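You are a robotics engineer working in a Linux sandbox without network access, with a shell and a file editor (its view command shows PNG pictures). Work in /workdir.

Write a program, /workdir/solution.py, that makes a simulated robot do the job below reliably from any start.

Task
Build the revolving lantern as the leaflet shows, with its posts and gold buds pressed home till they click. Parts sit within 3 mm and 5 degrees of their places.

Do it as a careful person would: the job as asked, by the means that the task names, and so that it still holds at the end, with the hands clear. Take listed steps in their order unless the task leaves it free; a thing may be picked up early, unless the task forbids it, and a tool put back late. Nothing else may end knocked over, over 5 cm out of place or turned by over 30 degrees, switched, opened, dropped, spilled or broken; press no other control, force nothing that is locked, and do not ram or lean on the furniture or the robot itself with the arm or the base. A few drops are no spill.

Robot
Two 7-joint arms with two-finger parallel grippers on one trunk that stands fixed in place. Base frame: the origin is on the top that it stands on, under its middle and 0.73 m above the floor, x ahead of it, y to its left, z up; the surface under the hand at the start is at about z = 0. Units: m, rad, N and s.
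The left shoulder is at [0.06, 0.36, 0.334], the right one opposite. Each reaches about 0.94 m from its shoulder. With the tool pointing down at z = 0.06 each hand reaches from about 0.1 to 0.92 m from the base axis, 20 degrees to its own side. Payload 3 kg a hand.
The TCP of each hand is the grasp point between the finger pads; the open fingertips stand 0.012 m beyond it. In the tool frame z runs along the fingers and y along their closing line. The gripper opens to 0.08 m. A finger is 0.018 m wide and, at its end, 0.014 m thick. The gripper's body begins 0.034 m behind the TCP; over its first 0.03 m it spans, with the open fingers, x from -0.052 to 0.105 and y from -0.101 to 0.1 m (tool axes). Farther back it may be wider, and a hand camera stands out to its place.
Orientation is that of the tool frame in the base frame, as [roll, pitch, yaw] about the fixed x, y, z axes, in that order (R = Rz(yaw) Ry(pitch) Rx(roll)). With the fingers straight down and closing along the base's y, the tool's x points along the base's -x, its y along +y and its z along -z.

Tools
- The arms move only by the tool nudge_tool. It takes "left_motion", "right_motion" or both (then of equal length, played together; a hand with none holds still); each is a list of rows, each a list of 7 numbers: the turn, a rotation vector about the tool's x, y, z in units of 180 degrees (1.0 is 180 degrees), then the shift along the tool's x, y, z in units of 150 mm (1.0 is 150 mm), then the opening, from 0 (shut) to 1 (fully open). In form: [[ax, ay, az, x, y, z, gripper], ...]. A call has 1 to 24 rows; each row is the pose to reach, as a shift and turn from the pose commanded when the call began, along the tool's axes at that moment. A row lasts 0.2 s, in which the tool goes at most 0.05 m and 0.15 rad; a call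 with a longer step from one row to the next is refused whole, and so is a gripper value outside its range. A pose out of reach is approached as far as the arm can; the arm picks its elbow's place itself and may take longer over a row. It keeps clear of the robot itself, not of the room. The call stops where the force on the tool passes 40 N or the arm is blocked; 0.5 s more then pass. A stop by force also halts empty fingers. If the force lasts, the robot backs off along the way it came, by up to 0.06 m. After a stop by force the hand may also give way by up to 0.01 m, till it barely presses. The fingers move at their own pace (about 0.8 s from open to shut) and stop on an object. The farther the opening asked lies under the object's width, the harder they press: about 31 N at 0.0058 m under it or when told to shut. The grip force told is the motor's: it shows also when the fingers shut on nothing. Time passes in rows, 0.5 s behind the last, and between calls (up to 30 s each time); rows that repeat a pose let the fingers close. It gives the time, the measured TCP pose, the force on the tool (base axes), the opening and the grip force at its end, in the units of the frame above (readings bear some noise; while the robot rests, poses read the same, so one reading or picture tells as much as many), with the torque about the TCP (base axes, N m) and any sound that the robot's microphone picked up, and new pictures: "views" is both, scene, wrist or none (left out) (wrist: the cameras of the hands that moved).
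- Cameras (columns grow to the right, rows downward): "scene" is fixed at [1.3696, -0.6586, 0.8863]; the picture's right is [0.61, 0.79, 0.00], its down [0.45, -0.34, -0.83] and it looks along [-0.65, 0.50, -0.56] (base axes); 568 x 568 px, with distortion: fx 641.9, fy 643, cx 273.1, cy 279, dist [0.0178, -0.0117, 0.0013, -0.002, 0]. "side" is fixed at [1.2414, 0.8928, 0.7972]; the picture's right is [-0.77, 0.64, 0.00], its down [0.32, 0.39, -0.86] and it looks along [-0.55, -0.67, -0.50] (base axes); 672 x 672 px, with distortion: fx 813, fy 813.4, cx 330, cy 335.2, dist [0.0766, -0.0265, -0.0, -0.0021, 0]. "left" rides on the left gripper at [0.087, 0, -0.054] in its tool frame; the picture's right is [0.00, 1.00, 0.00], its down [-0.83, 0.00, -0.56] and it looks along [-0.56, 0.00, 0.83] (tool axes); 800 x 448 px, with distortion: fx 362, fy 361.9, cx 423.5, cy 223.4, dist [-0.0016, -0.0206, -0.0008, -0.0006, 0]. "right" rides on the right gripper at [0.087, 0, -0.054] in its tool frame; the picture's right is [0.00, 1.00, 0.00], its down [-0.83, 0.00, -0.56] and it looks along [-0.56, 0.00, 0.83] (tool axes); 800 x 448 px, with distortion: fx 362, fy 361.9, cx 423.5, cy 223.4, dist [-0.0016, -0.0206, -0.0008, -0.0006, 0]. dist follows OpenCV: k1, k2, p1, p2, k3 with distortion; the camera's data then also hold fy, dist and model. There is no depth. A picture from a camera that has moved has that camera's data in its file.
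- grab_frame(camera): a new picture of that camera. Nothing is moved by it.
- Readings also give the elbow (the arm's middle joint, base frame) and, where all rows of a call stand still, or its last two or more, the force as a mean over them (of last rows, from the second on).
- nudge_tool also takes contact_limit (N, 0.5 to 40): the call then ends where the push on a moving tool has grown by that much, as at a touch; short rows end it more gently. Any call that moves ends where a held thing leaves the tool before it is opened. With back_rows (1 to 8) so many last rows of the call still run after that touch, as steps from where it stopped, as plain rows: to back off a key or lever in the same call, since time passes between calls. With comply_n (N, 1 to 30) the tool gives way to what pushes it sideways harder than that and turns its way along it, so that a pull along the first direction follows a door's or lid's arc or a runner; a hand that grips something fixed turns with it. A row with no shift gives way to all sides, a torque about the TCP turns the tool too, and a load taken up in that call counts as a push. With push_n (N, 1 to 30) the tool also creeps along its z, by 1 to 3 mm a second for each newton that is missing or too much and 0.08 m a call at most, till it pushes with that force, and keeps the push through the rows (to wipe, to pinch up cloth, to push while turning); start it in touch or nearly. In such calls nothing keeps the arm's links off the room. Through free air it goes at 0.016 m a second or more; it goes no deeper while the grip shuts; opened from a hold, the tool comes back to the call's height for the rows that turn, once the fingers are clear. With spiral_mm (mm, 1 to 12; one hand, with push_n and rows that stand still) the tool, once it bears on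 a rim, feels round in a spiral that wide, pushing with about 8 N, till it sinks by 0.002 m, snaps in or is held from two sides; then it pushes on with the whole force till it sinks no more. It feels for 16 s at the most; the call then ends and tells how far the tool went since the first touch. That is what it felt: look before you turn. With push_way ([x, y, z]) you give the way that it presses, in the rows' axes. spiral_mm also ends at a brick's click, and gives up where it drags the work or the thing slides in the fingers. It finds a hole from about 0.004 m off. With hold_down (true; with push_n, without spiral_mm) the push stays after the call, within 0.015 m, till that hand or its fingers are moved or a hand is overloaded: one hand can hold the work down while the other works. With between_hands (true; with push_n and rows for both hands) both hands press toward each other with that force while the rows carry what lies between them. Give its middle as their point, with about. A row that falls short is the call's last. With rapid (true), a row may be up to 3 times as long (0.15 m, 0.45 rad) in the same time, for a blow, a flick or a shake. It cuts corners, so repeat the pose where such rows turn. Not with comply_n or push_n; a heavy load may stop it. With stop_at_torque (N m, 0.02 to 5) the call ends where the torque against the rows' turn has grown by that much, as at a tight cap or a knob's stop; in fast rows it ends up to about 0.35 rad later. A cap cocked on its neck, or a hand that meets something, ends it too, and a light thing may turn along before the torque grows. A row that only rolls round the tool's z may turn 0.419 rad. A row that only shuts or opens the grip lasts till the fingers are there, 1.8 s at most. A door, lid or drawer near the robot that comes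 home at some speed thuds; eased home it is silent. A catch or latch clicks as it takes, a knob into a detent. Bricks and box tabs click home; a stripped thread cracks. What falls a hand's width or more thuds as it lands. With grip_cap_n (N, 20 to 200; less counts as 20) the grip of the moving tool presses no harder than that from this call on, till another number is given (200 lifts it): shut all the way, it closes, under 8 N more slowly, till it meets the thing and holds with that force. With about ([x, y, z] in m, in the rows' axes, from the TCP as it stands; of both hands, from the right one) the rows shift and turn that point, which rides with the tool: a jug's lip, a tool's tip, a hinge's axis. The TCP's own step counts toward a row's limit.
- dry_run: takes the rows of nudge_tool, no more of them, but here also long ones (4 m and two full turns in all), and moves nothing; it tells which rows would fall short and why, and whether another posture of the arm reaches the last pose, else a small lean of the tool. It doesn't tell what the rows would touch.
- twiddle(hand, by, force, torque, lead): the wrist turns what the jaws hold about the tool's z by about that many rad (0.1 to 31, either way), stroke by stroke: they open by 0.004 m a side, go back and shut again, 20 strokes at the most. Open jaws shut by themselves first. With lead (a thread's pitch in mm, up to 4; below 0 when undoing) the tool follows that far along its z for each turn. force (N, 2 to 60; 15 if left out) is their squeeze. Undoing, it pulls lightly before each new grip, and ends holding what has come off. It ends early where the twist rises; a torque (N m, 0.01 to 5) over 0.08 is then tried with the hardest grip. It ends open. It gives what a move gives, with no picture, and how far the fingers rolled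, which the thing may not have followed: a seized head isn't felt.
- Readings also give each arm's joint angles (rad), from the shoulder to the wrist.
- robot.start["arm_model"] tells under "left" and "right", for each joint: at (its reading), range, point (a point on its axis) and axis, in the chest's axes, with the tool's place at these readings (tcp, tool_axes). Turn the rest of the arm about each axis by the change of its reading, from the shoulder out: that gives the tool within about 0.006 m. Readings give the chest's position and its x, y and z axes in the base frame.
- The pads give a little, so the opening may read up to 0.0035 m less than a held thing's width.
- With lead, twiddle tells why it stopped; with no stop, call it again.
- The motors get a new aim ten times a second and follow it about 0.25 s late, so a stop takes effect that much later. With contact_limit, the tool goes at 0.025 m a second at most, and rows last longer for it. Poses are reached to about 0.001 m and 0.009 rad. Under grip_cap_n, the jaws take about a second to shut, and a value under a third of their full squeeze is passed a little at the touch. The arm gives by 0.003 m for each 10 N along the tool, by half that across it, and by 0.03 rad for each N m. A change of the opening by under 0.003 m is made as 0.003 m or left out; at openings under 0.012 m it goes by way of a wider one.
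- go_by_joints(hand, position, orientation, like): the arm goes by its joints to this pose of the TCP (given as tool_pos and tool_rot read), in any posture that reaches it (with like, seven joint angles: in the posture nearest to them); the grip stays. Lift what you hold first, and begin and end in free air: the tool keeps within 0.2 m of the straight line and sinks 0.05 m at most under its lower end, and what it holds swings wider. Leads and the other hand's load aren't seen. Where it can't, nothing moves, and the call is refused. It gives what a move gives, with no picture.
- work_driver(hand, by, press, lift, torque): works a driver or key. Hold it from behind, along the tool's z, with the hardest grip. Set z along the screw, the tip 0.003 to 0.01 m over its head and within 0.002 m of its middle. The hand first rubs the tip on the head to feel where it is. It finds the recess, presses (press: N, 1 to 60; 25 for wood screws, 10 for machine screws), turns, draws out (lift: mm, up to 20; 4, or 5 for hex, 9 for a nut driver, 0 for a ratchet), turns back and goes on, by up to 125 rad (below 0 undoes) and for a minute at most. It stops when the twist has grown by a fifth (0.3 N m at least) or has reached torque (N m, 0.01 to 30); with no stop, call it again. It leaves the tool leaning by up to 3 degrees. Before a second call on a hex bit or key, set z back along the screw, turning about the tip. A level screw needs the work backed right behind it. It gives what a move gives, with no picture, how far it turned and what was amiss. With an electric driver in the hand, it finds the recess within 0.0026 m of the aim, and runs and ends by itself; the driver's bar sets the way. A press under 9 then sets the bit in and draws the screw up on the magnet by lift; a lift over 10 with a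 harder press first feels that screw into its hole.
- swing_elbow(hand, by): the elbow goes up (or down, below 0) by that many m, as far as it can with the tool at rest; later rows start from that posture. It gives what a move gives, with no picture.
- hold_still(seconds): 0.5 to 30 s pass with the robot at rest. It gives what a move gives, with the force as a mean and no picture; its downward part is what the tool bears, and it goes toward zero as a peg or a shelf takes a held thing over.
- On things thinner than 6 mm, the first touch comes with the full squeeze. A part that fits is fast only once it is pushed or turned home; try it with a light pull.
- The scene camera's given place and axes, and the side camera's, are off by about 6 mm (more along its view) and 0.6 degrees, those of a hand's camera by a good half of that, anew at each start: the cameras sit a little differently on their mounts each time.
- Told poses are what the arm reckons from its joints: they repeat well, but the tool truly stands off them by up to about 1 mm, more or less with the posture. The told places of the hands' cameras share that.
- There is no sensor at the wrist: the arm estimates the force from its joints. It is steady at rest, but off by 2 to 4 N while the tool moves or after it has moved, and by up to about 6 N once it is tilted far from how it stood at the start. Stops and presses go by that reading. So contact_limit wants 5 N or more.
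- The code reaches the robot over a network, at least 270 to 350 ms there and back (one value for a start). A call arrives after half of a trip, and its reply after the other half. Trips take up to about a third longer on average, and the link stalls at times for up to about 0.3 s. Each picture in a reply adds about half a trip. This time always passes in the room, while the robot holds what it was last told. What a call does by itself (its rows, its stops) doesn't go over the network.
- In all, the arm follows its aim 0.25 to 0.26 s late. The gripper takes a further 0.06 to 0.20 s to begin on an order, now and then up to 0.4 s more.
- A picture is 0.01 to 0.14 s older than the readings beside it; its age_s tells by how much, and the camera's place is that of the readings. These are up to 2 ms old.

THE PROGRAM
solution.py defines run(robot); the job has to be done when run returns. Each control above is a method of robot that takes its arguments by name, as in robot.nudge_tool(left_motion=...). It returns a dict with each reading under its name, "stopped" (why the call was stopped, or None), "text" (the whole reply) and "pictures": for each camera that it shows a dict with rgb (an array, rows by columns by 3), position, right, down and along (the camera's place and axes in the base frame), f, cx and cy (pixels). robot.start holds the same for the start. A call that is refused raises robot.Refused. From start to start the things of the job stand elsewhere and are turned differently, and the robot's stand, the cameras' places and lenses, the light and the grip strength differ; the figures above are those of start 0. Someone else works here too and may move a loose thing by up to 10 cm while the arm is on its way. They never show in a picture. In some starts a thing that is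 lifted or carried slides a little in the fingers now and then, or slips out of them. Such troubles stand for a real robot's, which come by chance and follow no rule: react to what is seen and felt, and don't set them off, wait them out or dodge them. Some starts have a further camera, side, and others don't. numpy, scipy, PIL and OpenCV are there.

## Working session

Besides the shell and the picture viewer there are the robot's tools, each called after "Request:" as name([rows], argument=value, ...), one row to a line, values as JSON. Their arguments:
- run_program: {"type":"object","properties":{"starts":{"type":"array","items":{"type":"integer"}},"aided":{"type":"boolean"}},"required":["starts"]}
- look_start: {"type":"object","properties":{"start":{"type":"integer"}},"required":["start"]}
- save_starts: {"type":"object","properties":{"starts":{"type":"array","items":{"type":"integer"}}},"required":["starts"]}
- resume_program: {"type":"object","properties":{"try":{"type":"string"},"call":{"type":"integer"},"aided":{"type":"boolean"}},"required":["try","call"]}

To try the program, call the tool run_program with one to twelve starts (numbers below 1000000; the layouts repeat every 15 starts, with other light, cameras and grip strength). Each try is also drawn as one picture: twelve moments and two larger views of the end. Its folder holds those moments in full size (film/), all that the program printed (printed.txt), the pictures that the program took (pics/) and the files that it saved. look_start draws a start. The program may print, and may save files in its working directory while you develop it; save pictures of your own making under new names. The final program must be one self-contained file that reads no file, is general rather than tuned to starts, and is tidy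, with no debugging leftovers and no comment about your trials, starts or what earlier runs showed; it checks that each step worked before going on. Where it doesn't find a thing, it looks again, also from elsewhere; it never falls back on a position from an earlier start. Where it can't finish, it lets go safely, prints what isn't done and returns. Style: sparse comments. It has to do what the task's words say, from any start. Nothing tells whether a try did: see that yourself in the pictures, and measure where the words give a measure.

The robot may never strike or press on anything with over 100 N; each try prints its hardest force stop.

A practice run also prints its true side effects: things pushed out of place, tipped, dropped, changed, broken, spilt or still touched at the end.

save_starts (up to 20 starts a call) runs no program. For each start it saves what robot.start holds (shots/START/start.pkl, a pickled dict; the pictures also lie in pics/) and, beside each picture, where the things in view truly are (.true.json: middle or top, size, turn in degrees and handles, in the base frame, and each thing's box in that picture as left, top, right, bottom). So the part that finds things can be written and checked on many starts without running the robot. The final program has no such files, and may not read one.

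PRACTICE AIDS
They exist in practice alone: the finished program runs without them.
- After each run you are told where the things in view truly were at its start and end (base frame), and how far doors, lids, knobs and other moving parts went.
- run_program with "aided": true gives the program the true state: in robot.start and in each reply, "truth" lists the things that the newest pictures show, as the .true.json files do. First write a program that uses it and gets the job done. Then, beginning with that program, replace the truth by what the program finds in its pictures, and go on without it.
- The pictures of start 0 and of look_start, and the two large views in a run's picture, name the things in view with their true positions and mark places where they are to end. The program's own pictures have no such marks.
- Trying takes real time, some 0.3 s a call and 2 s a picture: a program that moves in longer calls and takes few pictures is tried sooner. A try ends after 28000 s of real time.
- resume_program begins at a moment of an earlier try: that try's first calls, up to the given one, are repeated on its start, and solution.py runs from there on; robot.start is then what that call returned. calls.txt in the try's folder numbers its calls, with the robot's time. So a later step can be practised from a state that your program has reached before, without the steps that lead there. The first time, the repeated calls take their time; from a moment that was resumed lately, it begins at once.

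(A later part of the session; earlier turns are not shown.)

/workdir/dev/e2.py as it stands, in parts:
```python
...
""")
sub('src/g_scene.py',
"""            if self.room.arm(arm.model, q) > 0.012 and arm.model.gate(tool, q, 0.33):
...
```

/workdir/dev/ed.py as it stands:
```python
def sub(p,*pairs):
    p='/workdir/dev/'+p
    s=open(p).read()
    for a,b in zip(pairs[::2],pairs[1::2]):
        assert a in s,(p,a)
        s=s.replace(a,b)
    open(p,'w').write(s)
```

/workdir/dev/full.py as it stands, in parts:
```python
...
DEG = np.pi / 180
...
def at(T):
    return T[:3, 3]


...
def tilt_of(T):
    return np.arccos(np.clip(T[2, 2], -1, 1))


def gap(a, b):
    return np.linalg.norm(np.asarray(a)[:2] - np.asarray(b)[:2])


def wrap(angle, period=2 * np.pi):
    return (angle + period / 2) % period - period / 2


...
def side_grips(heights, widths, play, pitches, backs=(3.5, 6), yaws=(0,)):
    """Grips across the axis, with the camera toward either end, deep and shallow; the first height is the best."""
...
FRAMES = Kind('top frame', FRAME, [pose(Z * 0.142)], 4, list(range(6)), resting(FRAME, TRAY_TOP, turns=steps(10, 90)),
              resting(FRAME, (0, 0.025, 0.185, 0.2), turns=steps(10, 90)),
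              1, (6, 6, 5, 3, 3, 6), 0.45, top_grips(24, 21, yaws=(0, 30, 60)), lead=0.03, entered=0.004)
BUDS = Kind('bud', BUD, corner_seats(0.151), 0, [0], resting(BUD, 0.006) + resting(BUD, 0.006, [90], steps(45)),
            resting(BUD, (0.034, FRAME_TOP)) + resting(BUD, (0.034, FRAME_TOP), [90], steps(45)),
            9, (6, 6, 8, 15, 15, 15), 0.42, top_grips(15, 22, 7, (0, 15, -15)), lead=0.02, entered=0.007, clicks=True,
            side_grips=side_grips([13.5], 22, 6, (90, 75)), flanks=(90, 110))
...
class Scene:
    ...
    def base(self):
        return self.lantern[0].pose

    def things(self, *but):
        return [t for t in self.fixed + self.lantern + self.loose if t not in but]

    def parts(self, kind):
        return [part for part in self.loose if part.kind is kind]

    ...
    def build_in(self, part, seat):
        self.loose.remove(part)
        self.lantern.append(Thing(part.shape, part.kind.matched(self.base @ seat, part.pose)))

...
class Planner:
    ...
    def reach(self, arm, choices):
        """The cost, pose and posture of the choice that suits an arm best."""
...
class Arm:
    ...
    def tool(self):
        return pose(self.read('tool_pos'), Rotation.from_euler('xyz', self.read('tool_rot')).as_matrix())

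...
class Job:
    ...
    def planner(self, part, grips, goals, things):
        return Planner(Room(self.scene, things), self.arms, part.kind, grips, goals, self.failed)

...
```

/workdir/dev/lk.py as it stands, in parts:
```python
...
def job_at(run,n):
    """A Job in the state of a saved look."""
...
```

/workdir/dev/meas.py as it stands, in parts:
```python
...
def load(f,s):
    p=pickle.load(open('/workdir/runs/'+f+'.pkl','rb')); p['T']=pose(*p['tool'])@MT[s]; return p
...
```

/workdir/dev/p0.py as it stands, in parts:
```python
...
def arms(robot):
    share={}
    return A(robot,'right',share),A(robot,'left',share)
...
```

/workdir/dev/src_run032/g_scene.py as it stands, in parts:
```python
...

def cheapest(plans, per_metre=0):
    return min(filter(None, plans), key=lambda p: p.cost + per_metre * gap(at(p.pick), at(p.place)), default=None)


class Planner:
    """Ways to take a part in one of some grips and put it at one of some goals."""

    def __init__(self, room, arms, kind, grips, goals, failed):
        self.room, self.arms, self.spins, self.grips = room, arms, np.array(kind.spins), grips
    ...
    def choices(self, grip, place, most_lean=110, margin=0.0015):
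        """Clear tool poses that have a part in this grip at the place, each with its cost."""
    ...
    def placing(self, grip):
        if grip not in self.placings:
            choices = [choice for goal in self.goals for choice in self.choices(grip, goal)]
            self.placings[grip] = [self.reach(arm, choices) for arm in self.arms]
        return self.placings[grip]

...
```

```bash
cd /workdir/dev; cat lk.py; ls *.py | tr '\n' ' '; ls ../runs/032_start1146/film | head -20
```

```text
from off import *
SH=[TRAY, LEAFLET, COUNTER, POST_RACK, SCREEN_RACK, BASE] + [k.shape for k in STEPS]
def body(tool,opening):
    return Thing(Shape([brick(PLAIN, *b) for b in np.r_[HAND_BOXES, finger_boxes(opening)]], spacing=0.015, skin=0.02), tool)
def look(run,n):
    d=pickle.load(open('/workdir/runs/%s/look%04d.pkl'%(run,n),'rb'))
    V=[]
    for c,im,tool,op,side,ot,oo in d['views']:
        cam=Camera.__new__(Camera); cam.mount,cam.focus,cam.centre,cam.dist,cam.size,cam.tray=c
        v=View.__new__(View); v.camera,v.tool,v.blockers,v.rgb,v.fingers,v.side=cam,tool,[body(ot,oo)],cv2.imdecode(im,1),finger_boxes(op),side
        V.append(v)
    sc=Scene(); sc.table=d['table']
    sc.fixed=[Thing(SH[k],p) for k,p in d['fixed']]; sc.lantern=[Thing(SH[k],p) for k,p in d['lantern']]
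    sc.loose=[Part(STEPS[k-6],p) for k,p in d['loose']]; sc.tray=sc.fixed[0] if sc.fixed else None
    held=None
    for s,(k,p) in d['loads'].items():
        for v in V:
            if v.side==s: held=Part(STEPS[k-6],v.tool@p)
    return sc,V,held,d['truth']
def looks(run): return sorted(int(f[-8:-4]) for f in glob.glob('/workdir/runs/%s/look*.pkl'%run))
def tbase(truth):
    P=[t for t in truth if 'base' in t['name']]
    return upright(np.array(P[0]['centre'])+Z*.01,wrap(P[0]['yaw']*DEG,np.pi/2)) if P else None
def save(ims,f='/tmp/o.png',cols=2):
    h=max(i.shape[0] for i in ims); w=max(i.shape[1] for i in ims)
    ims=[np.pad(i,((0,h-i.shape[0]),(0,w-i.shape[1]),(0,0))) for i in ims]
    while len(ims)%cols: ims.append(ims[0]*0)
    cv2.imwrite(f,np.vstack([np.hstack(ims[k:k+cols]) for k in range(0,len(ims),cols)]))
class FakeLink:
    def __init__(s,st): s.readings=dict(st)
def job_at(run,n):
    """A Job in the state of a saved look."""
    d=pickle.load(open('/workdir/runs/%s/look%04d.pkl'%(run,n),'rb'))
    st=pickle.load(open('/workdir/shots/%d/start.pkl'%(int(run.split('start')[1])%15),'rb'))
    class R: start=st
    j=Job(R); sc,V,held,tr=look(run,n); j.scene=sc; j.link.readings=dict(st)
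    for a in j.arms:
        set_arm(j,a,d['joints'][a.side])
    for w in d['views']: j.link.readings[w[4]+'_opening']=w[3]
    for s,(k,p) in d['loads'].items(): j.arms[s=='right'].load=Part(STEPS[k-6],p)
    return j
def set_arm(j,a,q):
    T=a.model.forward(q)[0][0]; r=j.link.readings
    r[a.side+'_joint angles']=q; r[a.side+'_tool_pos']=at(T); r[a.side+'_tool_rot']=roll_pitch_yaw(T); a.aim=T
cal0.py cal1.py dbg.py drop.py drop_post.py drop_stats.py e1.py e2.py e3.py e4.py e5.py ed.py full.py h_unfold.py lib0.py lib1.py lk.py m1.py m2.py m3.py meas.py mont.py off.py p0.py p1.py p2.py p3.py p4.py p5.py sv.py t1.py t10.py t11.py t12.py t13.py t14.py t15.py t16.py t17.py t18.py t19.py t2.py t20.py t21.py t22.py t23.py t24.py t25.py t26.py t27.py t28.py t29.py t3.py t30.py t31.py t32.py t33.py t34.py t35.py t4.py t40.py t41.py t42.py t43.py t44.py t45.py t46.py t47.py t5.py t50.py t51.py t52.py t53.py t54.py t55.py t56.py t57.py t58.py t59.py t6.py t60.py t61.py t62.py t63.py t64.py t65.py t66.py t7.py t8.py t9.py 00_0s.png
01_26s.png
02_62s.png
03_115s.png
04_184s.png
05_244s.png
06_359s.png
07_444s.png
08_612s.png
09_754s.png
10_985s.png
11_1052s.png
```

```bash
cd /workdir; cat > solution.py <<'EOF'
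import numpy as np
from scipy.spatial.transform import Rotation
def run(robot):
    def show(tag):
        r = robot.nudge_tool(left_motion=[[0,0,0,0,0,0,op]], views='scene')
        b = [t for t in r['truth'] if 'lantern base' in t['name']]
        print(tag, r['left_tool_pos'], r['left_tool_rot'], r['left_wrist_force'], r['left_joint angles'], b[0]['centre'], b[0]['yaw'])
    s = robot.start
    op = 0.034 / 0.08
    show('open')
    R = Rotation.from_euler('xyz', s['left_tool_rot']).as_matrix()
    d = R.T @ np.array([0, 0, 0.06]) / 0.15
    r = robot.nudge_tool(left_motion=[[0, 0, 0, *(d * k / 5), op] for k in range(1, 6)])
    print(r['text'])
    show('risen')
EOF
```

```text
(no output)
```

Request:
resume_program(try="032_start1146", call=430, aided=true)

```text
start 1146: the program ran to its end; ended at 943 s after 3 calls; force stops 0; side effects: none; picture: runs/033_start1146/film.png
truly, at the start (base frame, m): pivot lamp middle [0.569, 0.247, 0.068], turned -76.0 degrees; fish drum middle [0.418, 0.312, 0.065], turned -87.0 degrees; yellow screen middle [0.41, -0.267, 0.086], turned -180.0 degrees; yellow screen middle [0.41, -0.157, 0.086], turned -180.0 degrees; pink screen middle [0.41, -0.212, 0.086], turned -180.0 degrees; pink screen middle [0.41, -0.102, 0.086], turned -180.0 degrees; lantern top frame middle [0.425, 0.466, 0.029], turned -97.0 degrees; lantern post middle [0.55, -0.27, 0.102], turned 90.0 degrees; lantern post middle [0.55, -0.215, 0.102], turned 90.0 degrees; lantern post middle [0.55, -0.16, 0.102], turned 90.0 degrees; lantern post middle [0.55, -0.105, 0.102], turned 90.0 degrees; gold bud middle [0.335, 0.198, 0.024], turned 0.0 degrees; gold bud middle [0.593, 0.291, 0.023], turned -139.0 degrees; gold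 bud middle [0.515, 0.305, 0.023], turned 159.0 degrees; gold bud middle [0.518, 0.238, 0.023], turned 129.0 degrees; lantern base middle [0.475, 0.105, 0.03], turned 90.0 degrees
truly, at the end (base frame, m): pivot lamp middle [0.478, 0.106, 0.096], turned -70.0 degrees; fish drum middle [0.479, 0.106, 0.123], turned -105.0 degrees; yellow screen middle [0.546, 0.104, 0.11], turned -92.0 degrees; yellow screen middle [0.41, 0.109, 0.11], turned -92.0 degrees; pink screen middle [0.481, 0.175, 0.11], turned 178.0 degrees; pink screen middle [0.475, 0.039, 0.11], turned 178.0 degrees; lantern top frame middle [0.479, 0.106, 0.199], turned -92.0 degrees; lantern post middle [0.544, 0.036, 0.114], turned 88.0 degrees; lantern post middle [0.408, 0.041, 0.114], turned 178.0 degrees; lantern post middle [0.548, 0.172, 0.114], turned 88.0 degrees; lantern post middle [0.412, 0.177, 0.114], turned 178.0 degrees; gold bud middle [0.589, 0.469, 0.023], turned 90.0 degrees; gold bud middle [0.63, 0.606, 0.011], turned 44.0 degrees; gold bud middle [0.412, 0.177, 0.206], turned 72.0 degrees; gold bud middle [0.548, 0.172, 0.206], turned 58.0 degrees; lantern base middle [0.478, 0.107, 0.03], turned 88.0 degrees
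open [0.5438, 0.1755, 0.2042] [-0.677, -1.567, 1.984] [0.7, -0.9, -1.6] [-0.122, 0.52, 0.073, 2.084, 1.276, 1.707, 0.522] [0.478, 0.107, 0.03] 88.0
clock: 941.8
left_tool_pos: [0.5433, 0.1758, 0.2638]
left_tool_rot: [-0.651, -1.571, 1.958]
left_wrist_force: [1.6, -3.0, -0.3]
left_moment: [-0.27, 0.25, -0.32]
left_opening: 0.0343
left_grip_force: 0.0
left_joint angles: [-0.133, 0.386, 0.079, 2.122, 1.292, 1.738, 0.613]
left_elbow: [0.2541, 0.379, 0.5961]
right_tool_pos: [0.518, -0.0673, 0.2899]
right_tool_rot: [3.142, 0.349, -1.082]
right_wrist_force: [0.2, -2.9, 0.3]
right_moment: [0.27, -0.23, -0.1]
right_opening: 0.0359
right_grip_force: 0.0
right_joint angles: [0.134, 0.044, 0.344, 2.147, 0.4, 0.997, -1.808]
right_elbow: [0.1471, -0.32, 0.6459]
left joints allow a turn about the tool's z of: [4.189, -1.396]
chest position: [-0.0002, 0.0001, 0.3341]
chest axes: [[1.0, 0.0, 0.0], [0.0, 1.0, 0.0], [0.0, 0.0, 1.0]]
risen [0.5435, 0.1758, 0.2637] [-0.677, -1.569, 1.985] [1.5, -3.1, -0.3] [-0.133, 0.387, 0.079, 2.122, 1.293, 1.738, 0.613] [0.478, 0.107, 0.03] 88.0
```

```bash
cd /workdir; cat > solution.py <<'EOF'
import numpy as np
from scipy.spatial.transform import Rotation
def run(robot):
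    def show(tag, r=None):
        r = robot.nudge_tool(left_motion=[[0,0,0,0,0,0,op]], views='both')
        b = [t for t in r['truth'] if 'lantern base' in t['name'] or 'bud' in t['name'] and t['centre'][0] > .5 and t['centre'][2] > .1 or 'frame' in t['name']]
        print(tag, r['left_tool_pos'], r['left_wrist_force'], r['left_moment'], r['left_opening'], [(t['centre'], t['yaw'], t.get('tilt')) for t in b])
    op = 0
    show('relaxed')
    op = 0.034 / 0.08
    robot.nudge_tool(left_motion=[[0,0,0,0,0,0,op]])
    show('open')
EOF
```

```text
(no output)
```

Request:
resume_program(try="032_start1146", call=429, aided=true)

```text
start 1146: the program ran to its end; ended at 942 s after 3 calls; force stops 0; side effects: none; picture: runs/034_start1146/film.png
truly, at the start (base frame, m): pivot lamp middle [0.569, 0.247, 0.068], turned -76.0 degrees; fish drum middle [0.418, 0.312, 0.065], turned -87.0 degrees; yellow screen middle [0.41, -0.267, 0.086], turned -180.0 degrees; yellow screen middle [0.41, -0.157, 0.086], turned -180.0 degrees; pink screen middle [0.41, -0.212, 0.086], turned -180.0 degrees; pink screen middle [0.41, -0.102, 0.086], turned -180.0 degrees; lantern top frame middle [0.425, 0.466, 0.029], turned -97.0 degrees; lantern post middle [0.55, -0.27, 0.102], turned 90.0 degrees; lantern post middle [0.55, -0.215, 0.102], turned 90.0 degrees; lantern post middle [0.55, -0.16, 0.102], turned 90.0 degrees; lantern post middle [0.55, -0.105, 0.102], turned 90.0 degrees; gold bud middle [0.335, 0.198, 0.024], turned 0.0 degrees; gold bud middle [0.593, 0.291, 0.023], turned -139.0 degrees; gold bud middle [0.515, 0.305, 0.023], turned 159.0 degrees; gold bud middle [0.518, 0.238, 0.023], turned 129.0 degrees; lantern base middle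 [0.475, 0.105, 0.03], turned 90.0 degrees
truly, at the end (base frame, m): pivot lamp middle [0.478, 0.107, 0.096], turned -70.0 degrees; fish drum middle [0.479, 0.106, 0.123], turned -105.0 degrees; yellow screen middle [0.546, 0.104, 0.11], turned -92.0 degrees; yellow screen middle [0.41, 0.109, 0.11], turned -92.0 degrees; pink screen middle [0.481, 0.175, 0.11], turned 178.0 degrees; pink screen middle [0.475, 0.039, 0.11], turned 178.0 degrees; lantern top frame middle [0.479, 0.106, 0.199], turned -92.0 degrees; lantern post middle [0.544, 0.036, 0.114], turned 88.0 degrees; lantern post middle [0.408, 0.041, 0.114], turned 178.0 degrees; lantern post middle [0.549, 0.172, 0.114], turned 88.0 degrees; lantern post middle [0.413, 0.177, 0.114], turned 178.0 degrees; gold bud middle [0.589, 0.469, 0.023], turned 90.0 degrees; gold bud middle [0.63, 0.606, 0.011], turned 44.0 degrees; gold bud middle [0.413, 0.177, 0.206], turned 72.0 degrees; gold bud middle [0.549, 0.172, 0.206], turned 58.0 degrees; lantern base middle [0.478, 0.107, 0.03], turned 88.0 degrees
relaxed [0.5441, 0.1758, 0.2043] [2.6, 1.4, 0.0] [-0.27, 0.18, 0.04] 0.0203 [([0.476, 0.104, 0.199], -90.0, 0), ([0.543, 0.173, 0.206], 60.0, 0), ([0.475, 0.105, 0.03], 90.0, 0)]
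open [0.5438, 0.1755, 0.2042] [-0.1, -0.6, 0.1] [-0.22, 0.08, 0.12] 0.0343 [([0.479, 0.106, 0.199], -92.0, 0), ([0.549, 0.172, 0.206], 58.0, 0), ([0.478, 0.107, 0.03], 88.0, 0)]
```

```bash
cd /workdir; ls runs/034_start1146/pics runs/034_start1146 | head -30
```

```text
runs/034_start1146:
calls.txt
film
film.png
pics
printed.txt
solution.py

runs/034_start1146/pics:
479_left.json
479_left.png
479_scene.json
479_scene.png
481_left.json
481_left.png
481_scene.json
481_scene.png
```

```bash
cd /workdir/runs/034_start1146/pics; python3 -c "
import cv2,numpy as np
a=cv2.imread('479_left.png');b=cv2.imread('481_left.png')
s=cv2.imread('479_scene.png');t=cv2.imread('481_scene.png')
c=lambda i:cv2.resize(i[130:380,230:630],None,fx=2,fy=2,interpolation=cv2.INTER_CUBIC)
d=lambda i:cv2.resize(i[130:255,230:430],None,fx=4,fy=4,interpolation=cv2.INTER_CUBIC)
cv2.imwrite('/tmp/o.png',np.vstack([np.hstack([c(a),c(b)]),np.hstack([d(s),d(t)])]))"
```

```text
(no output)
```

View /tmp/o.png

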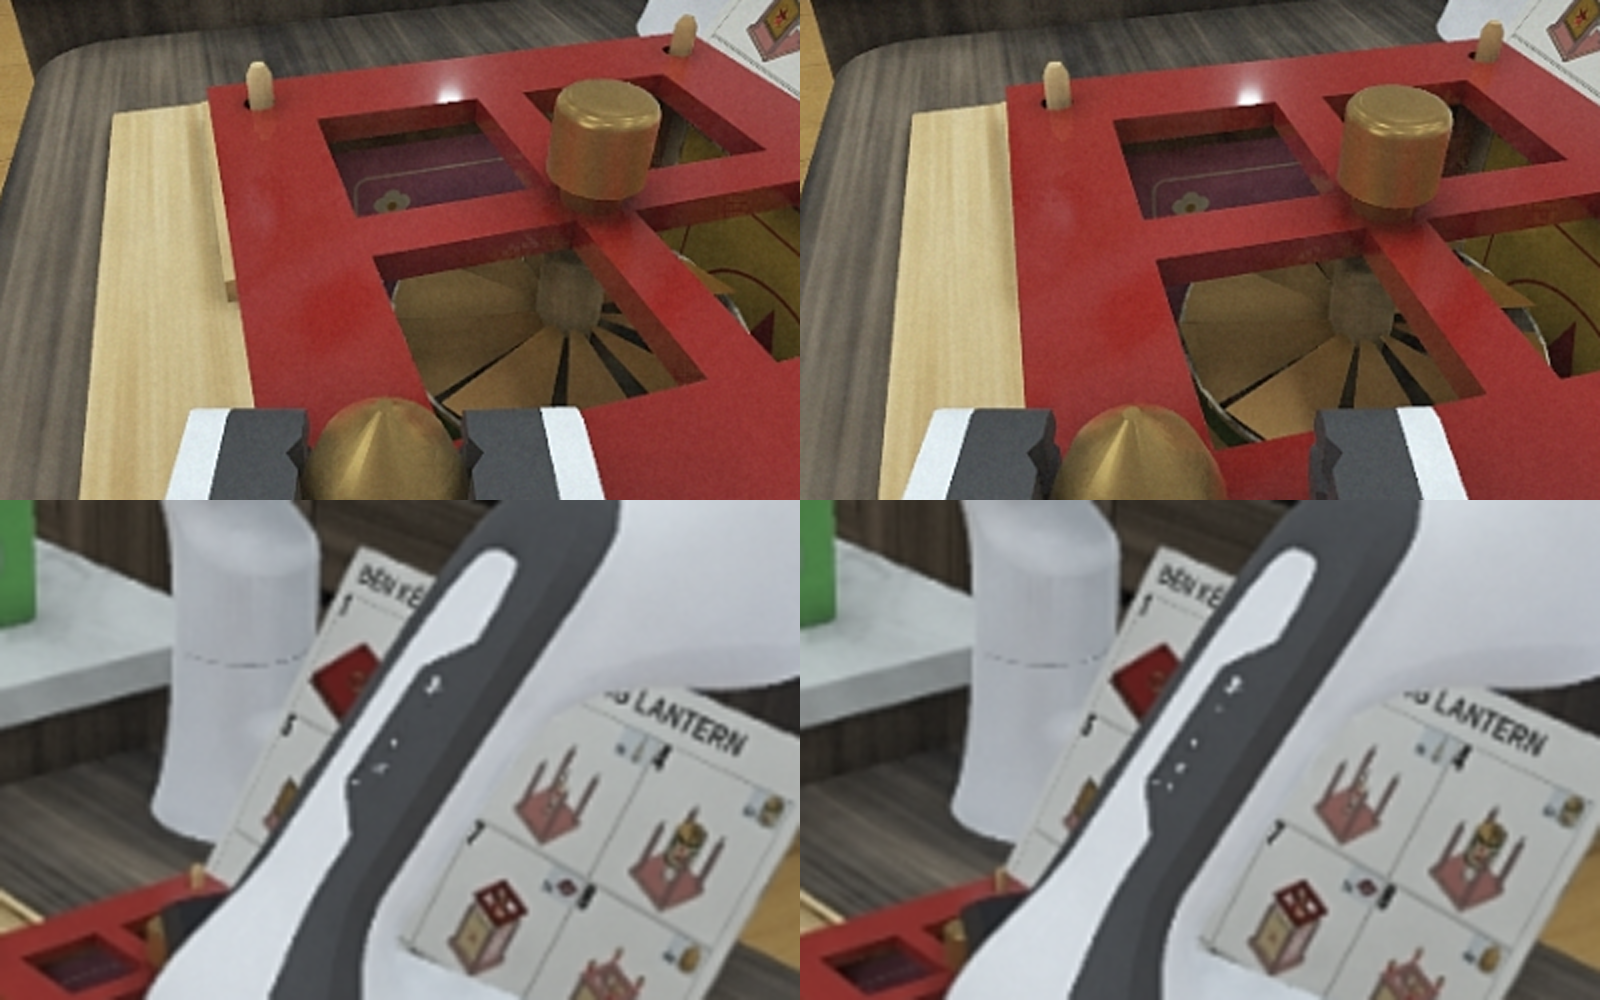

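```bash
cd /workdir; cat > solution.py <<'EOF'
import numpy as np
from scipy.spatial.transform import Rotation
def run(robot):
    def show(tag):
        r = robot.nudge_tool(left_motion=[[0,0,0,0,0,0,op]], right_motion=[[0,0,0,0,0,0,.45]], views='wrist')
        b = [t for t in r['truth'] if 'lantern base' in t['name'] or 'bud' in t['name'] and t['centre'][0] > .5 and t['centre'][2] > .1]
        print(tag, r['left_tool_pos'], r['left_wrist_force'], r['left_opening'], r['left_grip_force'], [(t['centre'], t['yaw'], t.get('tilt')) for t in b])
    op = 0
    show('relaxed')
    for mm in (22, 25, 28, 31, 34):
        op = mm / 80
        robot.nudge_tool(left_motion=[[0,0,0,0,0,0,op]])
        show(mm)
EOF
```

```text
(no output)
```

Request:
resume_program(try="032_start1146", call=429, aided=true)

```text
start 1146: the program ran to its end; ended at 954 s after 11 calls; force stops 0; side effects: none; picture: runs/035_start1146/film.png
truly, at the start (base frame, m): pivot lamp middle [0.569, 0.247, 0.068], turned -76.0 degrees; fish drum middle [0.418, 0.312, 0.065], turned -87.0 degrees; yellow screen middle [0.41, -0.267, 0.086], turned -180.0 degrees; yellow screen middle [0.41, -0.157, 0.086], turned -180.0 degrees; pink screen middle [0.41, -0.212, 0.086], turned -180.0 degrees; pink screen middle [0.41, -0.102, 0.086], turned -180.0 degrees; lantern top frame middle [0.425, 0.466, 0.029], turned -97.0 degrees; lantern post middle [0.55, -0.27, 0.102], turned 90.0 degrees; lantern post middle [0.55, -0.215, 0.102], turned 90.0 degrees; lantern post middle [0.55, -0.16, 0.102], turned 90.0 degrees; lantern post middle [0.55, -0.105, 0.102], turned 90.0 degrees; gold bud middle [0.335, 0.198, 0.024], turned 0.0 degrees; gold bud middle [0.593, 0.291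, 0.023], turned -139.0 degrees; gold bud middle [0.515, 0.305, 0.023], turned 159.0 degrees; gold bud middle [0.518, 0.238, 0.023], turned 129.0 degrees; lantern base middle [0.475, 0.105, 0.03], turned 90.0 degrees
truly, at the end (base frame, m): fish drum middle [0.478, 0.106, 0.123], turned -104.0 degrees; yellow screen middle [0.545, 0.105, 0.11], turned -91.0 degrees; yellow screen middle [0.409, 0.108, 0.11], turned -91.0 degrees; pink screen middle [0.479, 0.175, 0.11], turned 179.0 degrees; pink screen middle [0.476, 0.039, 0.11], turned 179.0 degrees; lantern top frame middle [0.478, 0.106, 0.199], turned -91.0 degrees; lantern post middle [0.544, 0.038, 0.114], turned 89.0 degrees; lantern post middle [0.408, 0.04, 0.114], turned 179.0 degrees; lantern post middle [0.547, 0.174, 0.114], turned 89.0 degrees; lantern post middle [0.411, 0.176, 0.114], turned 179.0 degrees; gold bud middle [0.589, 0.469, 0.023], turned 90.0 degrees; gold bud middle [0.63, 0.606, 0.011], turned 44.0 degrees; gold bud middle [0.411, 0.176, 0.206], turned 73.0 degrees; gold bud middle [0.547, 0.174, 0.206], turned 59.0 degrees; lantern base middle [0.478, 0.107, 0.03], turned 89.0 degrees; lantern board middle [0.475, 0.105, 0.017], turned 90.0 degrees
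relaxed [0.5441, 0.1758, 0.2043] [2.6, 1.4, 0.0] 0.0203 42.3 [([0.543, 0.173, 0.206], 60.0, 0), ([0.475, 0.105, 0.03], 90.0, 0)]
22 [0.5453, 0.1752, 0.2049] [4.3, -1.8, 0.6] 0.0226 1.9 [([0.545, 0.173, 0.207], 59.0, 1), ([0.477, 0.107, 0.031], 89.0, 0)]
25 [0.5462, 0.1754, 0.2042] [-0.3, -1.3, -0.2] 0.0254 0.0 [([0.547, 0.174, 0.206], 59.0, 0), ([0.478, 0.107, 0.03], 89.0, 0)]
28 [0.5462, 0.1754, 0.2042] [-0.4, -1.3, -0.2] 0.0285 0.0 [([0.547, 0.174, 0.206], 59.0, 0), ([0.478, 0.107, 0.03], 89.0, 0)]
31 [0.5462, 0.1755, 0.2042] [-0.4, -1.2, -0.2] 0.0316 0.0 [([0.547, 0.174, 0.206], 59.0, 0), ([0.478, 0.107, 0.03], 89.0, 0)]
34 [0.5462, 0.1754, 0.2042] [-0.4, -1.3, -0.2] 0.0343 0.0 [([0.547, 0.174, 0.206], 59.0, 0), ([0.478, 0.107, 0.03], 89.0, 0)]
```

```bash
cd /workdir/runs/035_start1146/pics; ls | grep png | tr '\n' ' '; python3 -c "
import cv2,numpy as np,glob,json
F=sorted(glob.glob('*right.png'))
j=json.load(open(F[0][:-3]+'json')); print({k:j[k] for k in j if k in ('position','f','cx','cy')})
p=np.array([.544,.174,.198])-j['position']; u=j['cx']+j['f']*p@j['right']/(p@j['along']); v=j['cy']+j['f']*p@j['down']/(p@j['along']); print(u,v)
u,v=int(u),int(v)
c=lambda f:cv2.resize(cv2.imread(f)[max(v-50,0):max(v-50,0)+100,u-90:u+90],None,fx=5,fy=5,interpolation=cv2.INTER_CUBIC)
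cv2.imwrite('/tmp/o.png',np.vstack([np.hstack([c(F[0]),c(F[1])]),np.hstack([c(F[2]),c(F[5])])]))"
```

```text
480_left.png 480_right.png 482_left.png 482_right.png 484_left.png 484_right.png 486_left.png 486_right.png 488_left.png 488_right.png 490_left.png 490_right.png {'position': [0.564, -0.1549, 0.3105], 'f': 362.0, 'cx': 423.5, 'cy': 223.4}
263.1336860807466 322.2493801396554
```

View /tmp/o.png

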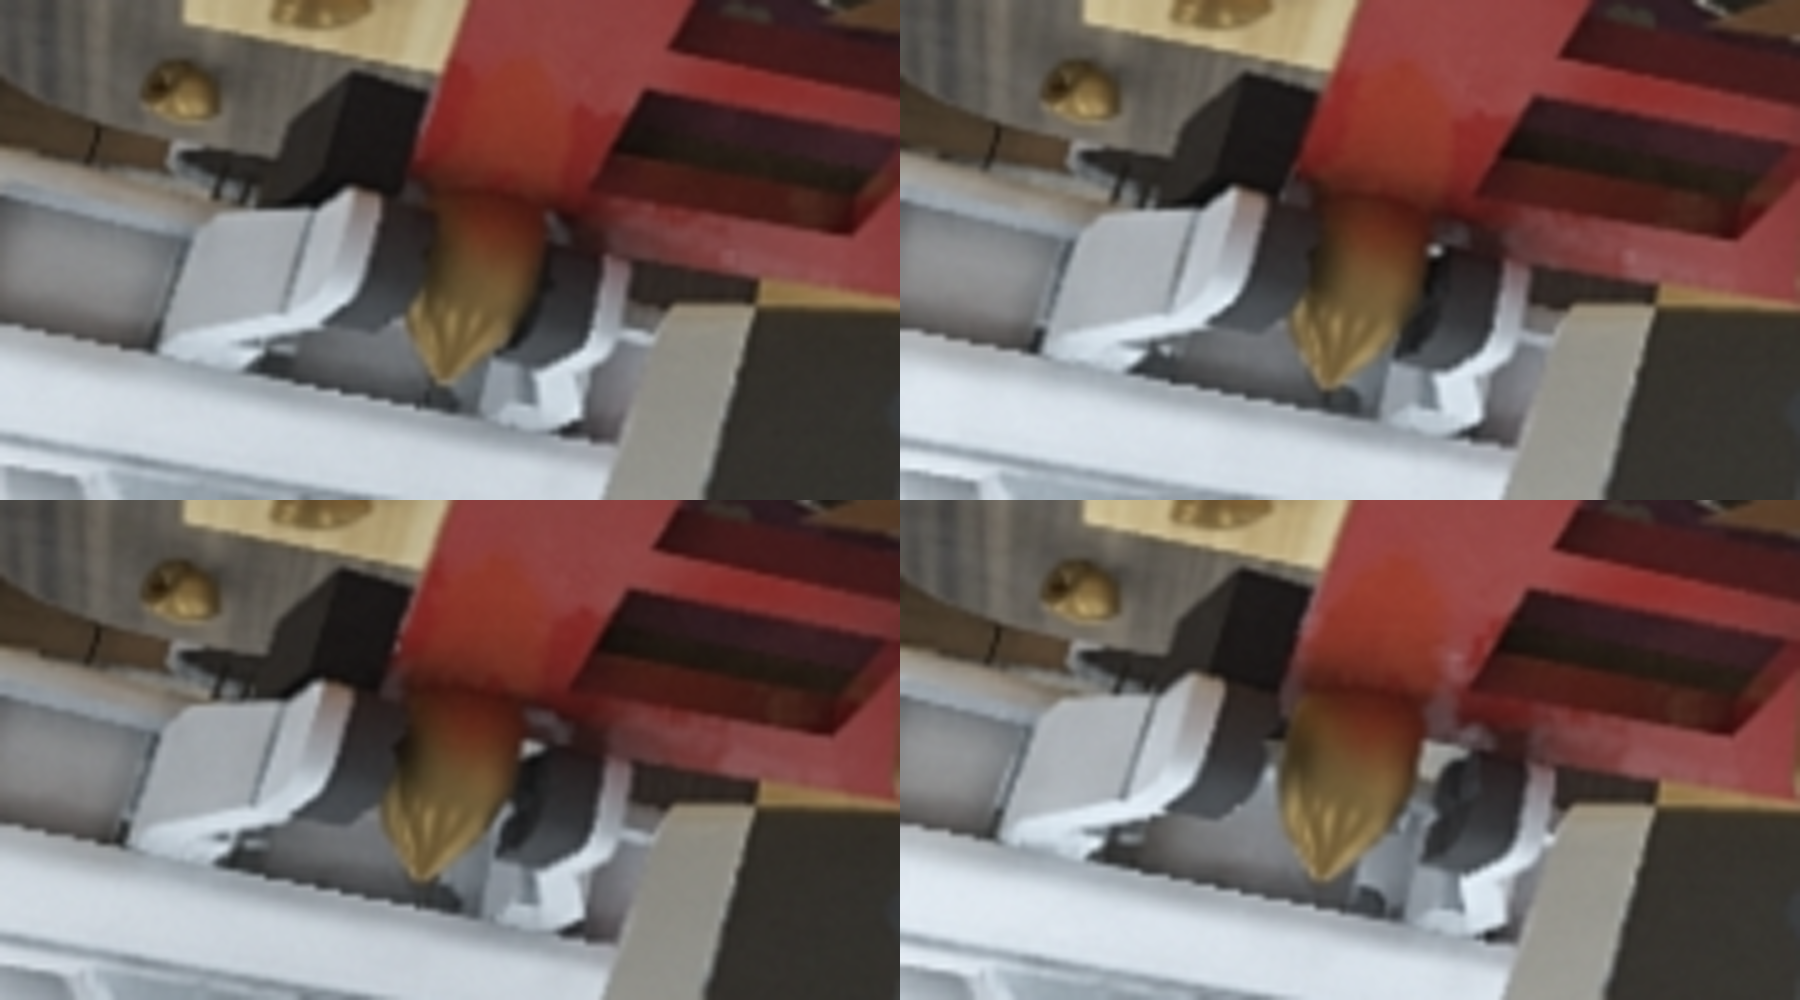

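```bash
cd /workdir/dev; cat > e1.py <<'EOF'
from ed import sub
sub('src/g_scene.py', """def cheapest(plans, per_metre=0):
    return min(filter(None, plans), key=lambda p: p.cost + per_metre * gap(at(p.pick), at(p.place)), default=None)
""", """def cheapest(plans, per_metre=0):
    return min(filter(None, plans), key=lambda p: p.cost + per_metre * gap(at(p.pick), at(p.place)), default=None)


def askew(tool, goal):
    \"\"\"How far a leaning hand is from square to the goal.\"\"\"
    return np.abs(tool[:3, 2] @ goal[:3, :2]).min()
""", """            choices = [choice for goal in self.goals for choice in self.choices(grip, goal)]
""", """            choices = [(cost + 2 * askew(tool, goal), tool)
                       for goal in self.goals for cost, tool in self.choices(grip, goal)]
""")
EOF
python3 e1.py; ./build.sh; ls /tmp/scene*.pkl | wc -l
(python3 t17.py 0 1 2 3 4 5 6 7 > /tmp/a.txt 2>&1 &) ; timeout 560 python3 t17.py 8 9 10 11 12 13 14 > /tmp/b.txt 2>&1; cat /tmp/a.txt /tmp/b.txt
```

```text
15
== layout 8
  shift bud l 9.7 pick([497 118] y150 l0) place(y45 l0 z27) [541. 165.  23.]
  shift bud l 9.8 pick([444 128] y176 l0) place(y-90 l0 z27) [430. 139.  23.]
  shift bud l 12.2 pick([345 138] y-180 l0) place(y-19 l0 z27) [601. 325.  23.]
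  shift bud l 12.7 pick([659  10] y-180 l0) place(y-101 l0 z26) [457. 194.  28.]
  ins lamp r 2.4 pick([ 616 -206] y0 l0) place(y90 l0 z137)
  ins bud l 6.5 pick([430 153] y-90 l0) place(y90 l90 z204)
  ins bud l 6.1 pick([531 155] y45 l0) place(y75 l90 z204)
  ins bud r 7.7 pick([471 194] y-180 l20) place(y-90 l90 z204)
  shift bud l 7.0 pick([592 315] y45 l0) place(y90 l90 z203) [475.  20. 190.]
  ins bud r 5.2 pick([475  20] y90 l0) place(y90 l0 z206)
  t 71.8
== layout 9
  shift bud l 11.0 pick([590 106] y10 l0) place(y4 l0 z27) [581. 396.  23.]
  shift bud r 12.7 pick([660 -70] y-10 l15) place(y-88 l15 z18) [ 511. -390.   11.]
  ins lamp r 2.7 pick([ 603 -182] y45 l0) place(y90 l0 z137)
  ins bud l 6.5 pick([571 386] y45 l0) place(y90 l90 z205)
  ins bud l 7.6 pick([620 316] y-18 l15) place(y90 l75 z206)
  ins bud r 5.9 pick([ 511 -377] y-90 l0) place(y-90 l90 z205)
  ins bud l 8.3 pick([631 467] y91 l21) place(y-90 l75 z206)
  t 48.7
== layout 10
  shift bud l 11.2 pick([506 191] y160 l0) place(y2 l0 z27) [575. 295.  23.]
  shift bud l 11.6 pick([672 133] y-170 l0) place(y-148 l0 z25) [600. 365.  27.]
  ins lamp r 2.6 pick([ 588 -109] y75 l0) place(y90 l0 z136)
  ins bud l 6.5 pick([504 261] y-91 l0) place(y90 l90 z204)
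  ins bud l 6.1 pick([589 295] y-180 l0) place(y75 l90 z204)
  shift bud l 7.3 pick([590 376] y-45 l20) place(y90 l90 z203) [475. 122. 189.]
  ins bud l 4.7 pick([475 122] y-90 l0) place(y-90 l0 z205)
  shift bud l 7.9 pick([465 312] y-61 l0) place(y-90 l90 z203) [475. 122. 189.]
  ins bud l 4.9 pick([475 122] y-90 l0) place(y-90 l0 z205)
  t 70.2
== layout 11
  shift bud l 13.9 pick([657 383] y-180 l0) place(y-27 l0 z27) [600. 406.  23.]
  shift bud l 10.6 pick([605  15] y-40 l0) place(y-45 l0 z29) [561. 244.  23.]
  ins lamp l 4.6 pick([355  -6] y-150 l12) place(y-90 l12 z136)
  ins bud l 6.8 pick([475 265] y89 l0) place(y90 l90 z204)
  ins bud l 6.6 pick([550 255] y-45 l15) place(y90 l75 z205)
  ins bud l 6.9 pick([621 303] y-92 l0) place(y-90 l90 z204)
  shift bud l 8.4 pick([609 396] y-45 l0) place(y-90 l90 z203) [475. 121. 189.]
  ins bud l 5.0 pick([475 121] y-90 l0) place(y-90 l0 z205)
  t 57.6
== layout 12
  shift bud l 12.5 pick([611   1] y-120 l0) place(y-157 l0 z30) [520. 306.  23.]
  shift bud l 10.6 pick([681 158] y79 l0) place(y45 l0 z27) [601. 346.  23.]
  ins lamp r 2.9 pick([599 -75] y90 l0) place(y90 l0 z137)
  ins bud l 7.3 pick([530 297] y-45 l0) place(y-90 l90 z204)
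  ins bud l 6.1 pick([592 337] y45 l0) place(y75 l90 z204)
  ins bud l 6.9 pick([606 280] y-49 l0) place(y-90 l90 z204)
  ins bud l 11.3 pick([612 416] y-117 l15) place(y-105 l75 z206)
  t 71.1
== layout 13
  shift bud l 18.9 pick([293 306] y-10 l30) place(y-128 l30 z31) [430. 440.  23.]
  shift bud l 13.4 pick([611 -46] y-130 l0) place(y52 l0 z30) [550. 220.  23.]
  shift bud l 11.3 pick([617 208] y0 l0) place(y67 l0 z29) [605. 275.  23.]
  ins lamp r 2.6 pick([ 599 -119] y75 l0) place(y90 l0 z137)
  ins bud l 6.8 pick([592 275] y0 l5) place(y90 l90 z204)
  ins bud l 6.7 pick([550 235] y-90 l15) place(y90 l75 z206)
  ins bud l 6.6 pick([447 354] y54 l0) place(y-90 l90 z204)
  ins bud l 9.7 pick([430 455] y-90 l15) place(y-105 l75 z206)
  t 84.8
== layout 14
  shift bud l 7.4 pick([659  30] y-180 l0) place(y-150 l0 z27) [551. 155.  12.]
  ins lamp r 2.3 pick([ 611 -361] y30 l0) place(y90 l0 z136)
  ins bud l 3.4 pick([551 155] y-60 l0) place(y-90 l0 z205)
  ins bud l 6.9 pick([590 279] y-67 l0) place(y-105 l90 z204)
  ins bud r 10.1 pick([625 107] y-140 l15) place(y-90 l75 z205)
  shift bud l 9.3 pick([650 180] y177 l0) place(y90 l90 z203) [475.  21. 189.]
  ins bud r 5.0 pick([475  21] y90 l0) place(y90 l0 z205)
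  t 39.2
```

```bash
cd /workdir/dev; sleep 100; cat /tmp/a.txt | grep -E "==|FAIL|ins bud| t "
```

```text
== layout 0
  ins bud l 6.4 pick([411 114] y-90 l0) place(y90 l90 z204)
  ins bud l 6.4 pick([508 153] y165 l0) place(y75 l90 z204)
  ins bud r 7.1 pick([429 195] y-180 l0) place(y-90 l90 z204)
  ins bud r 6.5 pick([571 197] y90 l0) place(y-75 l90 z204)
  t 63.2
== layout 1
  ins bud l 7.4 pick([573 302] y-63 l0) place(y-90 l90 z204)
  ins bud l 6.1 pick([591 394] y-90 l0) place(y75 l90 z204)
  ins bud l 6.4 pick([530 453] y50 l0) place(y-90 l90 z204)
  ins bud l 10.1 pick([591 455] y45 l15) place(y-105 l75 z206)
  t 45.3
== layout 2
  ins bud l 7.1 pick([470 115] y-90 l15) place(y90 l75 z206)
  ins bud l 6.2 pick([591 214] y-45 l0) place(y75 l90 z204)
  ins bud l 5.1 pick([475  21] y-90 l0) place(y-90 l0 z206)
  ins bud r 5.1 pick([475  21] y90 l0) place(y90 l0 z206)
  t 95.6
== layout 3
  ins bud l 6.7 pick([550 377] y90 l0) place(y90 l90 z204)
  ins bud l 6.8 pick([593 266] y-139 l0) place(y-105 l90 z204)
  ins bud l 6.1 pick([604 339] y-19 l0) place(y-90 l90 z204)
  ins bud l 9.4 pick([590 436] y-45 l15) place(y-105 l75 z205)
  t 70.0
== layout 4
  ins bud l 7.2 pick([421 143] y-147 l15) place(y90 l75 z205)
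  ins bud l 6.3 pick([587 225] y87 l0) place(y75 l90 z204)
  ins bud l 5.0 pick([475  20] y-90 l0) place(y-90 l0 z205)
  ins bud r 5.0 pick([475  20] y90 l0) place(y90 l0 z205)
  t 85.6
== layout 5
  ins bud l 7.0 pick([590 355] y-135 l0) place(y90 l90 z204)
  ins bud l 6.0 pick([552 415] y-45 l0) place(y90 l90 z204)
  ins bud l 7.0 pick([589 466] y22 l0) place(y-90 l90 z204)
  ins bud l 5.1 pick([475 121] y-90 l0) place(y-90 l0 z206)
  t 55.5
== layout 6
  ins bud l 6.5 pick([514 304] y-111 l0) place(y90 l90 z204)
  ins bud l 5.7 pick([572 385] y-45 l0) place(y75 l90 z204)
  ins bud l 6.2 pick([589 467] y135 l6) place(y-105 l90 z204)
  ins bud l 7.1 pick([630 606] y-45 l15) place(y-90 l75 z206)
  t 71.3
== layout 7
  ins bud l 6.4 pick([465 179] y154 l0) place(y90 l90 z204)
  ins bud l 6.3 pick([601 148] y-1 l0) place(y90 l90 z204)
  ins bud l 5.2 pick([475  21] y-90 l0) place(y-90 l0 z206)
  ins bud r 5.2 pick([475  21] y90 l0) place(y90 l0 z206)
  t 41.3
```

```bash
cd /workdir/dev; cat > t67.py <<'EOF'
from lk import *
for run,n in (('032_start1146',401),('030_start1125',481)):
    j=job_at(run,n); sc=j.scene
    for p in list(sc.loose):
        if p.kind is FRAMES: sc.build_in(p,FRAMES.seats[0])
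    goal=sc.base@BUDS.seats[1]; things=sc.things(); pl=j.planner(sc.parts(BUDS)[0],BUDS.side_grips,[goal],things)
    print(run,np.round(at(goal),3))
    for g in BUDS.side_grips[:8:2]:
        for c,tool in pl.choices(g,goal):
            cost,_,q=pl.reach(j.arms[0],[(c,tool)])
            if cost<np.inf: print('  grip %.2f yaw %4.0f lean %3.0f c %.2f total %.2f'%(g.cost,wrap(np.arctan2(-tool[0,1],tool[1,1]))/DEG,180-tilt_of(tool)/DEG,c,cost),np.round(q,2))
EOF
python3 t67.py
```

```text
032_start1146 [0.54 0.17 0.19]
  grip 0.10 yaw   30 lean  90 c 2.98 total 3.99 [0.05 0.9  0.02 1.38 0.79 2.25 0.58]
  grip 0.10 yaw   45 lean  90 c 2.98 total 3.96 [-0.01  0.76  0.02  1.64  0.93  2.06  0.59]
  grip 0.10 yaw   60 lean  90 c 2.98 total 3.93 [-0.06  0.64  0.03  1.87  1.1   1.88  0.57]
  grip 0.10 yaw   75 lean  90 c 2.97 total 3.91 [-0.08  0.52  0.03  2.08  1.29  1.72  0.52]
  grip 0.10 yaw   90 lean  90 c 3.57 total 4.51 [-0.08  0.41  0.03  2.27  1.52  1.58  0.46]
  grip 0.60 yaw -150 lean  90 c 2.98 total 4.18 [ 0.02  0.9   0.06  1.39  0.77  2.23 -2.55]
  grip 0.60 yaw -135 lean  90 c 2.98 total 4.15 [-0.05  0.76  0.08  1.64  0.91  2.04 -2.54]
  grip 0.60 yaw -120 lean  90 c 2.98 total 4.13 [-0.08  0.64  0.05  1.87  1.09  1.87 -2.57]
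  grip 0.60 yaw -105 lean  90 c 2.97 total 4.12 [-0.1   0.52  0.05  2.08  1.28  1.71 -2.62]
  grip 0.60 yaw  -90 lean  90 c 3.57 total 4.73 [-0.09  0.41  0.04  2.27  1.52  1.58 -2.68]
  grip 0.85 yaw   15 lean  75 c 3.14 total 4.15 [0.16 0.86 0.   1.29 0.51 2.21 0.44]
  grip 0.85 yaw   30 lean  75 c 3.37 total 4.36 [0.09 0.74 0.01 1.51 0.67 2.03 0.53]
  grip 0.85 yaw   45 lean  75 c 3.32 total 4.28 [0.03 0.62 0.02 1.73 0.83 1.85 0.58]
  grip 0.85 yaw   60 lean  75 c 3.37 total 4.31 [-0.01  0.5   0.02  1.94  1.    1.67  0.6 ]
  grip 0.85 yaw   75 lean  75 c 3.14 total 4.07 [-0.03  0.39  0.02  2.14  1.2   1.5   0.59]
  grip 0.85 yaw   90 lean  75 c 2.87 total 3.79 [-0.01  0.28  0.02  2.31  1.43  1.34  0.57]
  grip 1.35 yaw -165 lean  75 c 3.14 total 4.38 [ 0.12  0.86  0.05  1.3   0.49  2.2  -2.68]
  grip 1.35 yaw -150 lean  75 c 3.37 total 4.56 [ 0.05  0.74  0.05  1.52  0.65  2.02 -2.6 ]
  grip 1.35 yaw -135 lean  75 c 3.32 total 4.47 [ 0.    0.62  0.05  1.74  0.81  1.84 -2.56]
  grip 1.35 yaw -120 lean  75 c 3.37 total 4.50 [-0.03  0.5   0.04  1.95  0.99  1.67 -2.54]
  grip 1.35 yaw -105 lean  75 c 3.14 total 4.26 [-0.04  0.39  0.04  2.14  1.19  1.5  -2.55]
  grip 1.35 yaw  -90 lean  75 c 2.87 total 3.99 [-0.02  0.28  0.03  2.31  1.43  1.34 -2.57]
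030_start1125 [0.54 0.02 0.19]
  grip 0.10 yaw   30 lean  90 c 2.98 total 4.49 [0.24 0.97 0.05 1.28 1.   2.13 0.74]
  grip 0.10 yaw   45 lean  90 c 2.98 total 4.45 [0.21 0.8  0.05 1.58 1.14 1.91 0.69]
  grip 0.10 yaw   60 lean  90 c 2.98 total 4.42 [0.19 0.66 0.05 1.83 1.32 1.72 0.63]
  grip 0.10 yaw   75 lean  90 c 2.98 total 4.41 [0.2  0.54 0.05 2.05 1.54 1.56 0.55]
  grip 0.10 yaw   90 lean  90 c 3.58 total 5.02 [0.23 0.44 0.05 2.22 1.81 1.43 0.46]
  grip 0.60 yaw -150 lean  90 c 2.98 total 4.23 [ 0.19  0.97  0.12  1.28  0.96  2.1  -2.38]
  grip 0.60 yaw -135 lean  90 c 2.98 total 4.20 [ 0.19  0.8   0.07  1.58  1.13  1.9  -2.45]
  grip 0.60 yaw -120 lean  90 c 2.98 total 4.19 [ 0.17  0.66  0.07  1.83  1.31  1.71 -2.51]
  grip 0.60 yaw -105 lean  90 c 2.98 total 4.20 [ 0.19  0.54  0.06  2.05  1.54  1.56 -2.59]
  grip 0.60 yaw  -90 lean  90 c 3.58 total 4.83 [ 0.24  0.44  0.04  2.22  1.81  1.43 -2.68]
  grip 0.85 yaw   30 lean  75 c 3.37 total 4.84 [0.28 0.82 0.03 1.4  0.86 1.93 0.7 ]
  grip 0.85 yaw   45 lean  75 c 3.32 total 4.76 [0.25 0.67 0.03 1.66 1.02 1.72 0.7 ]
  grip 0.85 yaw   60 lean  75 c 3.37 total 4.80 [0.24 0.54 0.04 1.89 1.2  1.51 0.69]
  grip 0.85 yaw   75 lean  75 c 3.14 total 4.56 [0.26 0.42 0.04 2.09 1.43 1.33 0.65]
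  grip 0.85 yaw   90 lean  75 c 2.87 total 4.30 [0.31 0.33 0.03 2.24 1.71 1.16 0.59]
  grip 1.35 yaw -150 lean  75 c 3.37 total 4.59 [ 0.24  0.82  0.09  1.4   0.83  1.91 -2.43]
  grip 1.35 yaw -135 lean  75 c 3.32 total 4.51 [ 0.23  0.67  0.06  1.66  1.    1.71 -2.43]
  grip 1.35 yaw -120 lean  75 c 3.37 total 4.55 [ 0.22  0.54  0.05  1.89  1.2   1.51 -2.45]
  grip 1.35 yaw -105 lean  75 c 3.14 total 4.33 [ 0.25  0.42  0.05  2.09  1.43  1.33 -2.49]
  grip 1.35 yaw  -90 lean  75 c 2.87 total 4.08 [ 0.31  0.33  0.03  2.24  1.71  1.16 -2.55]
```

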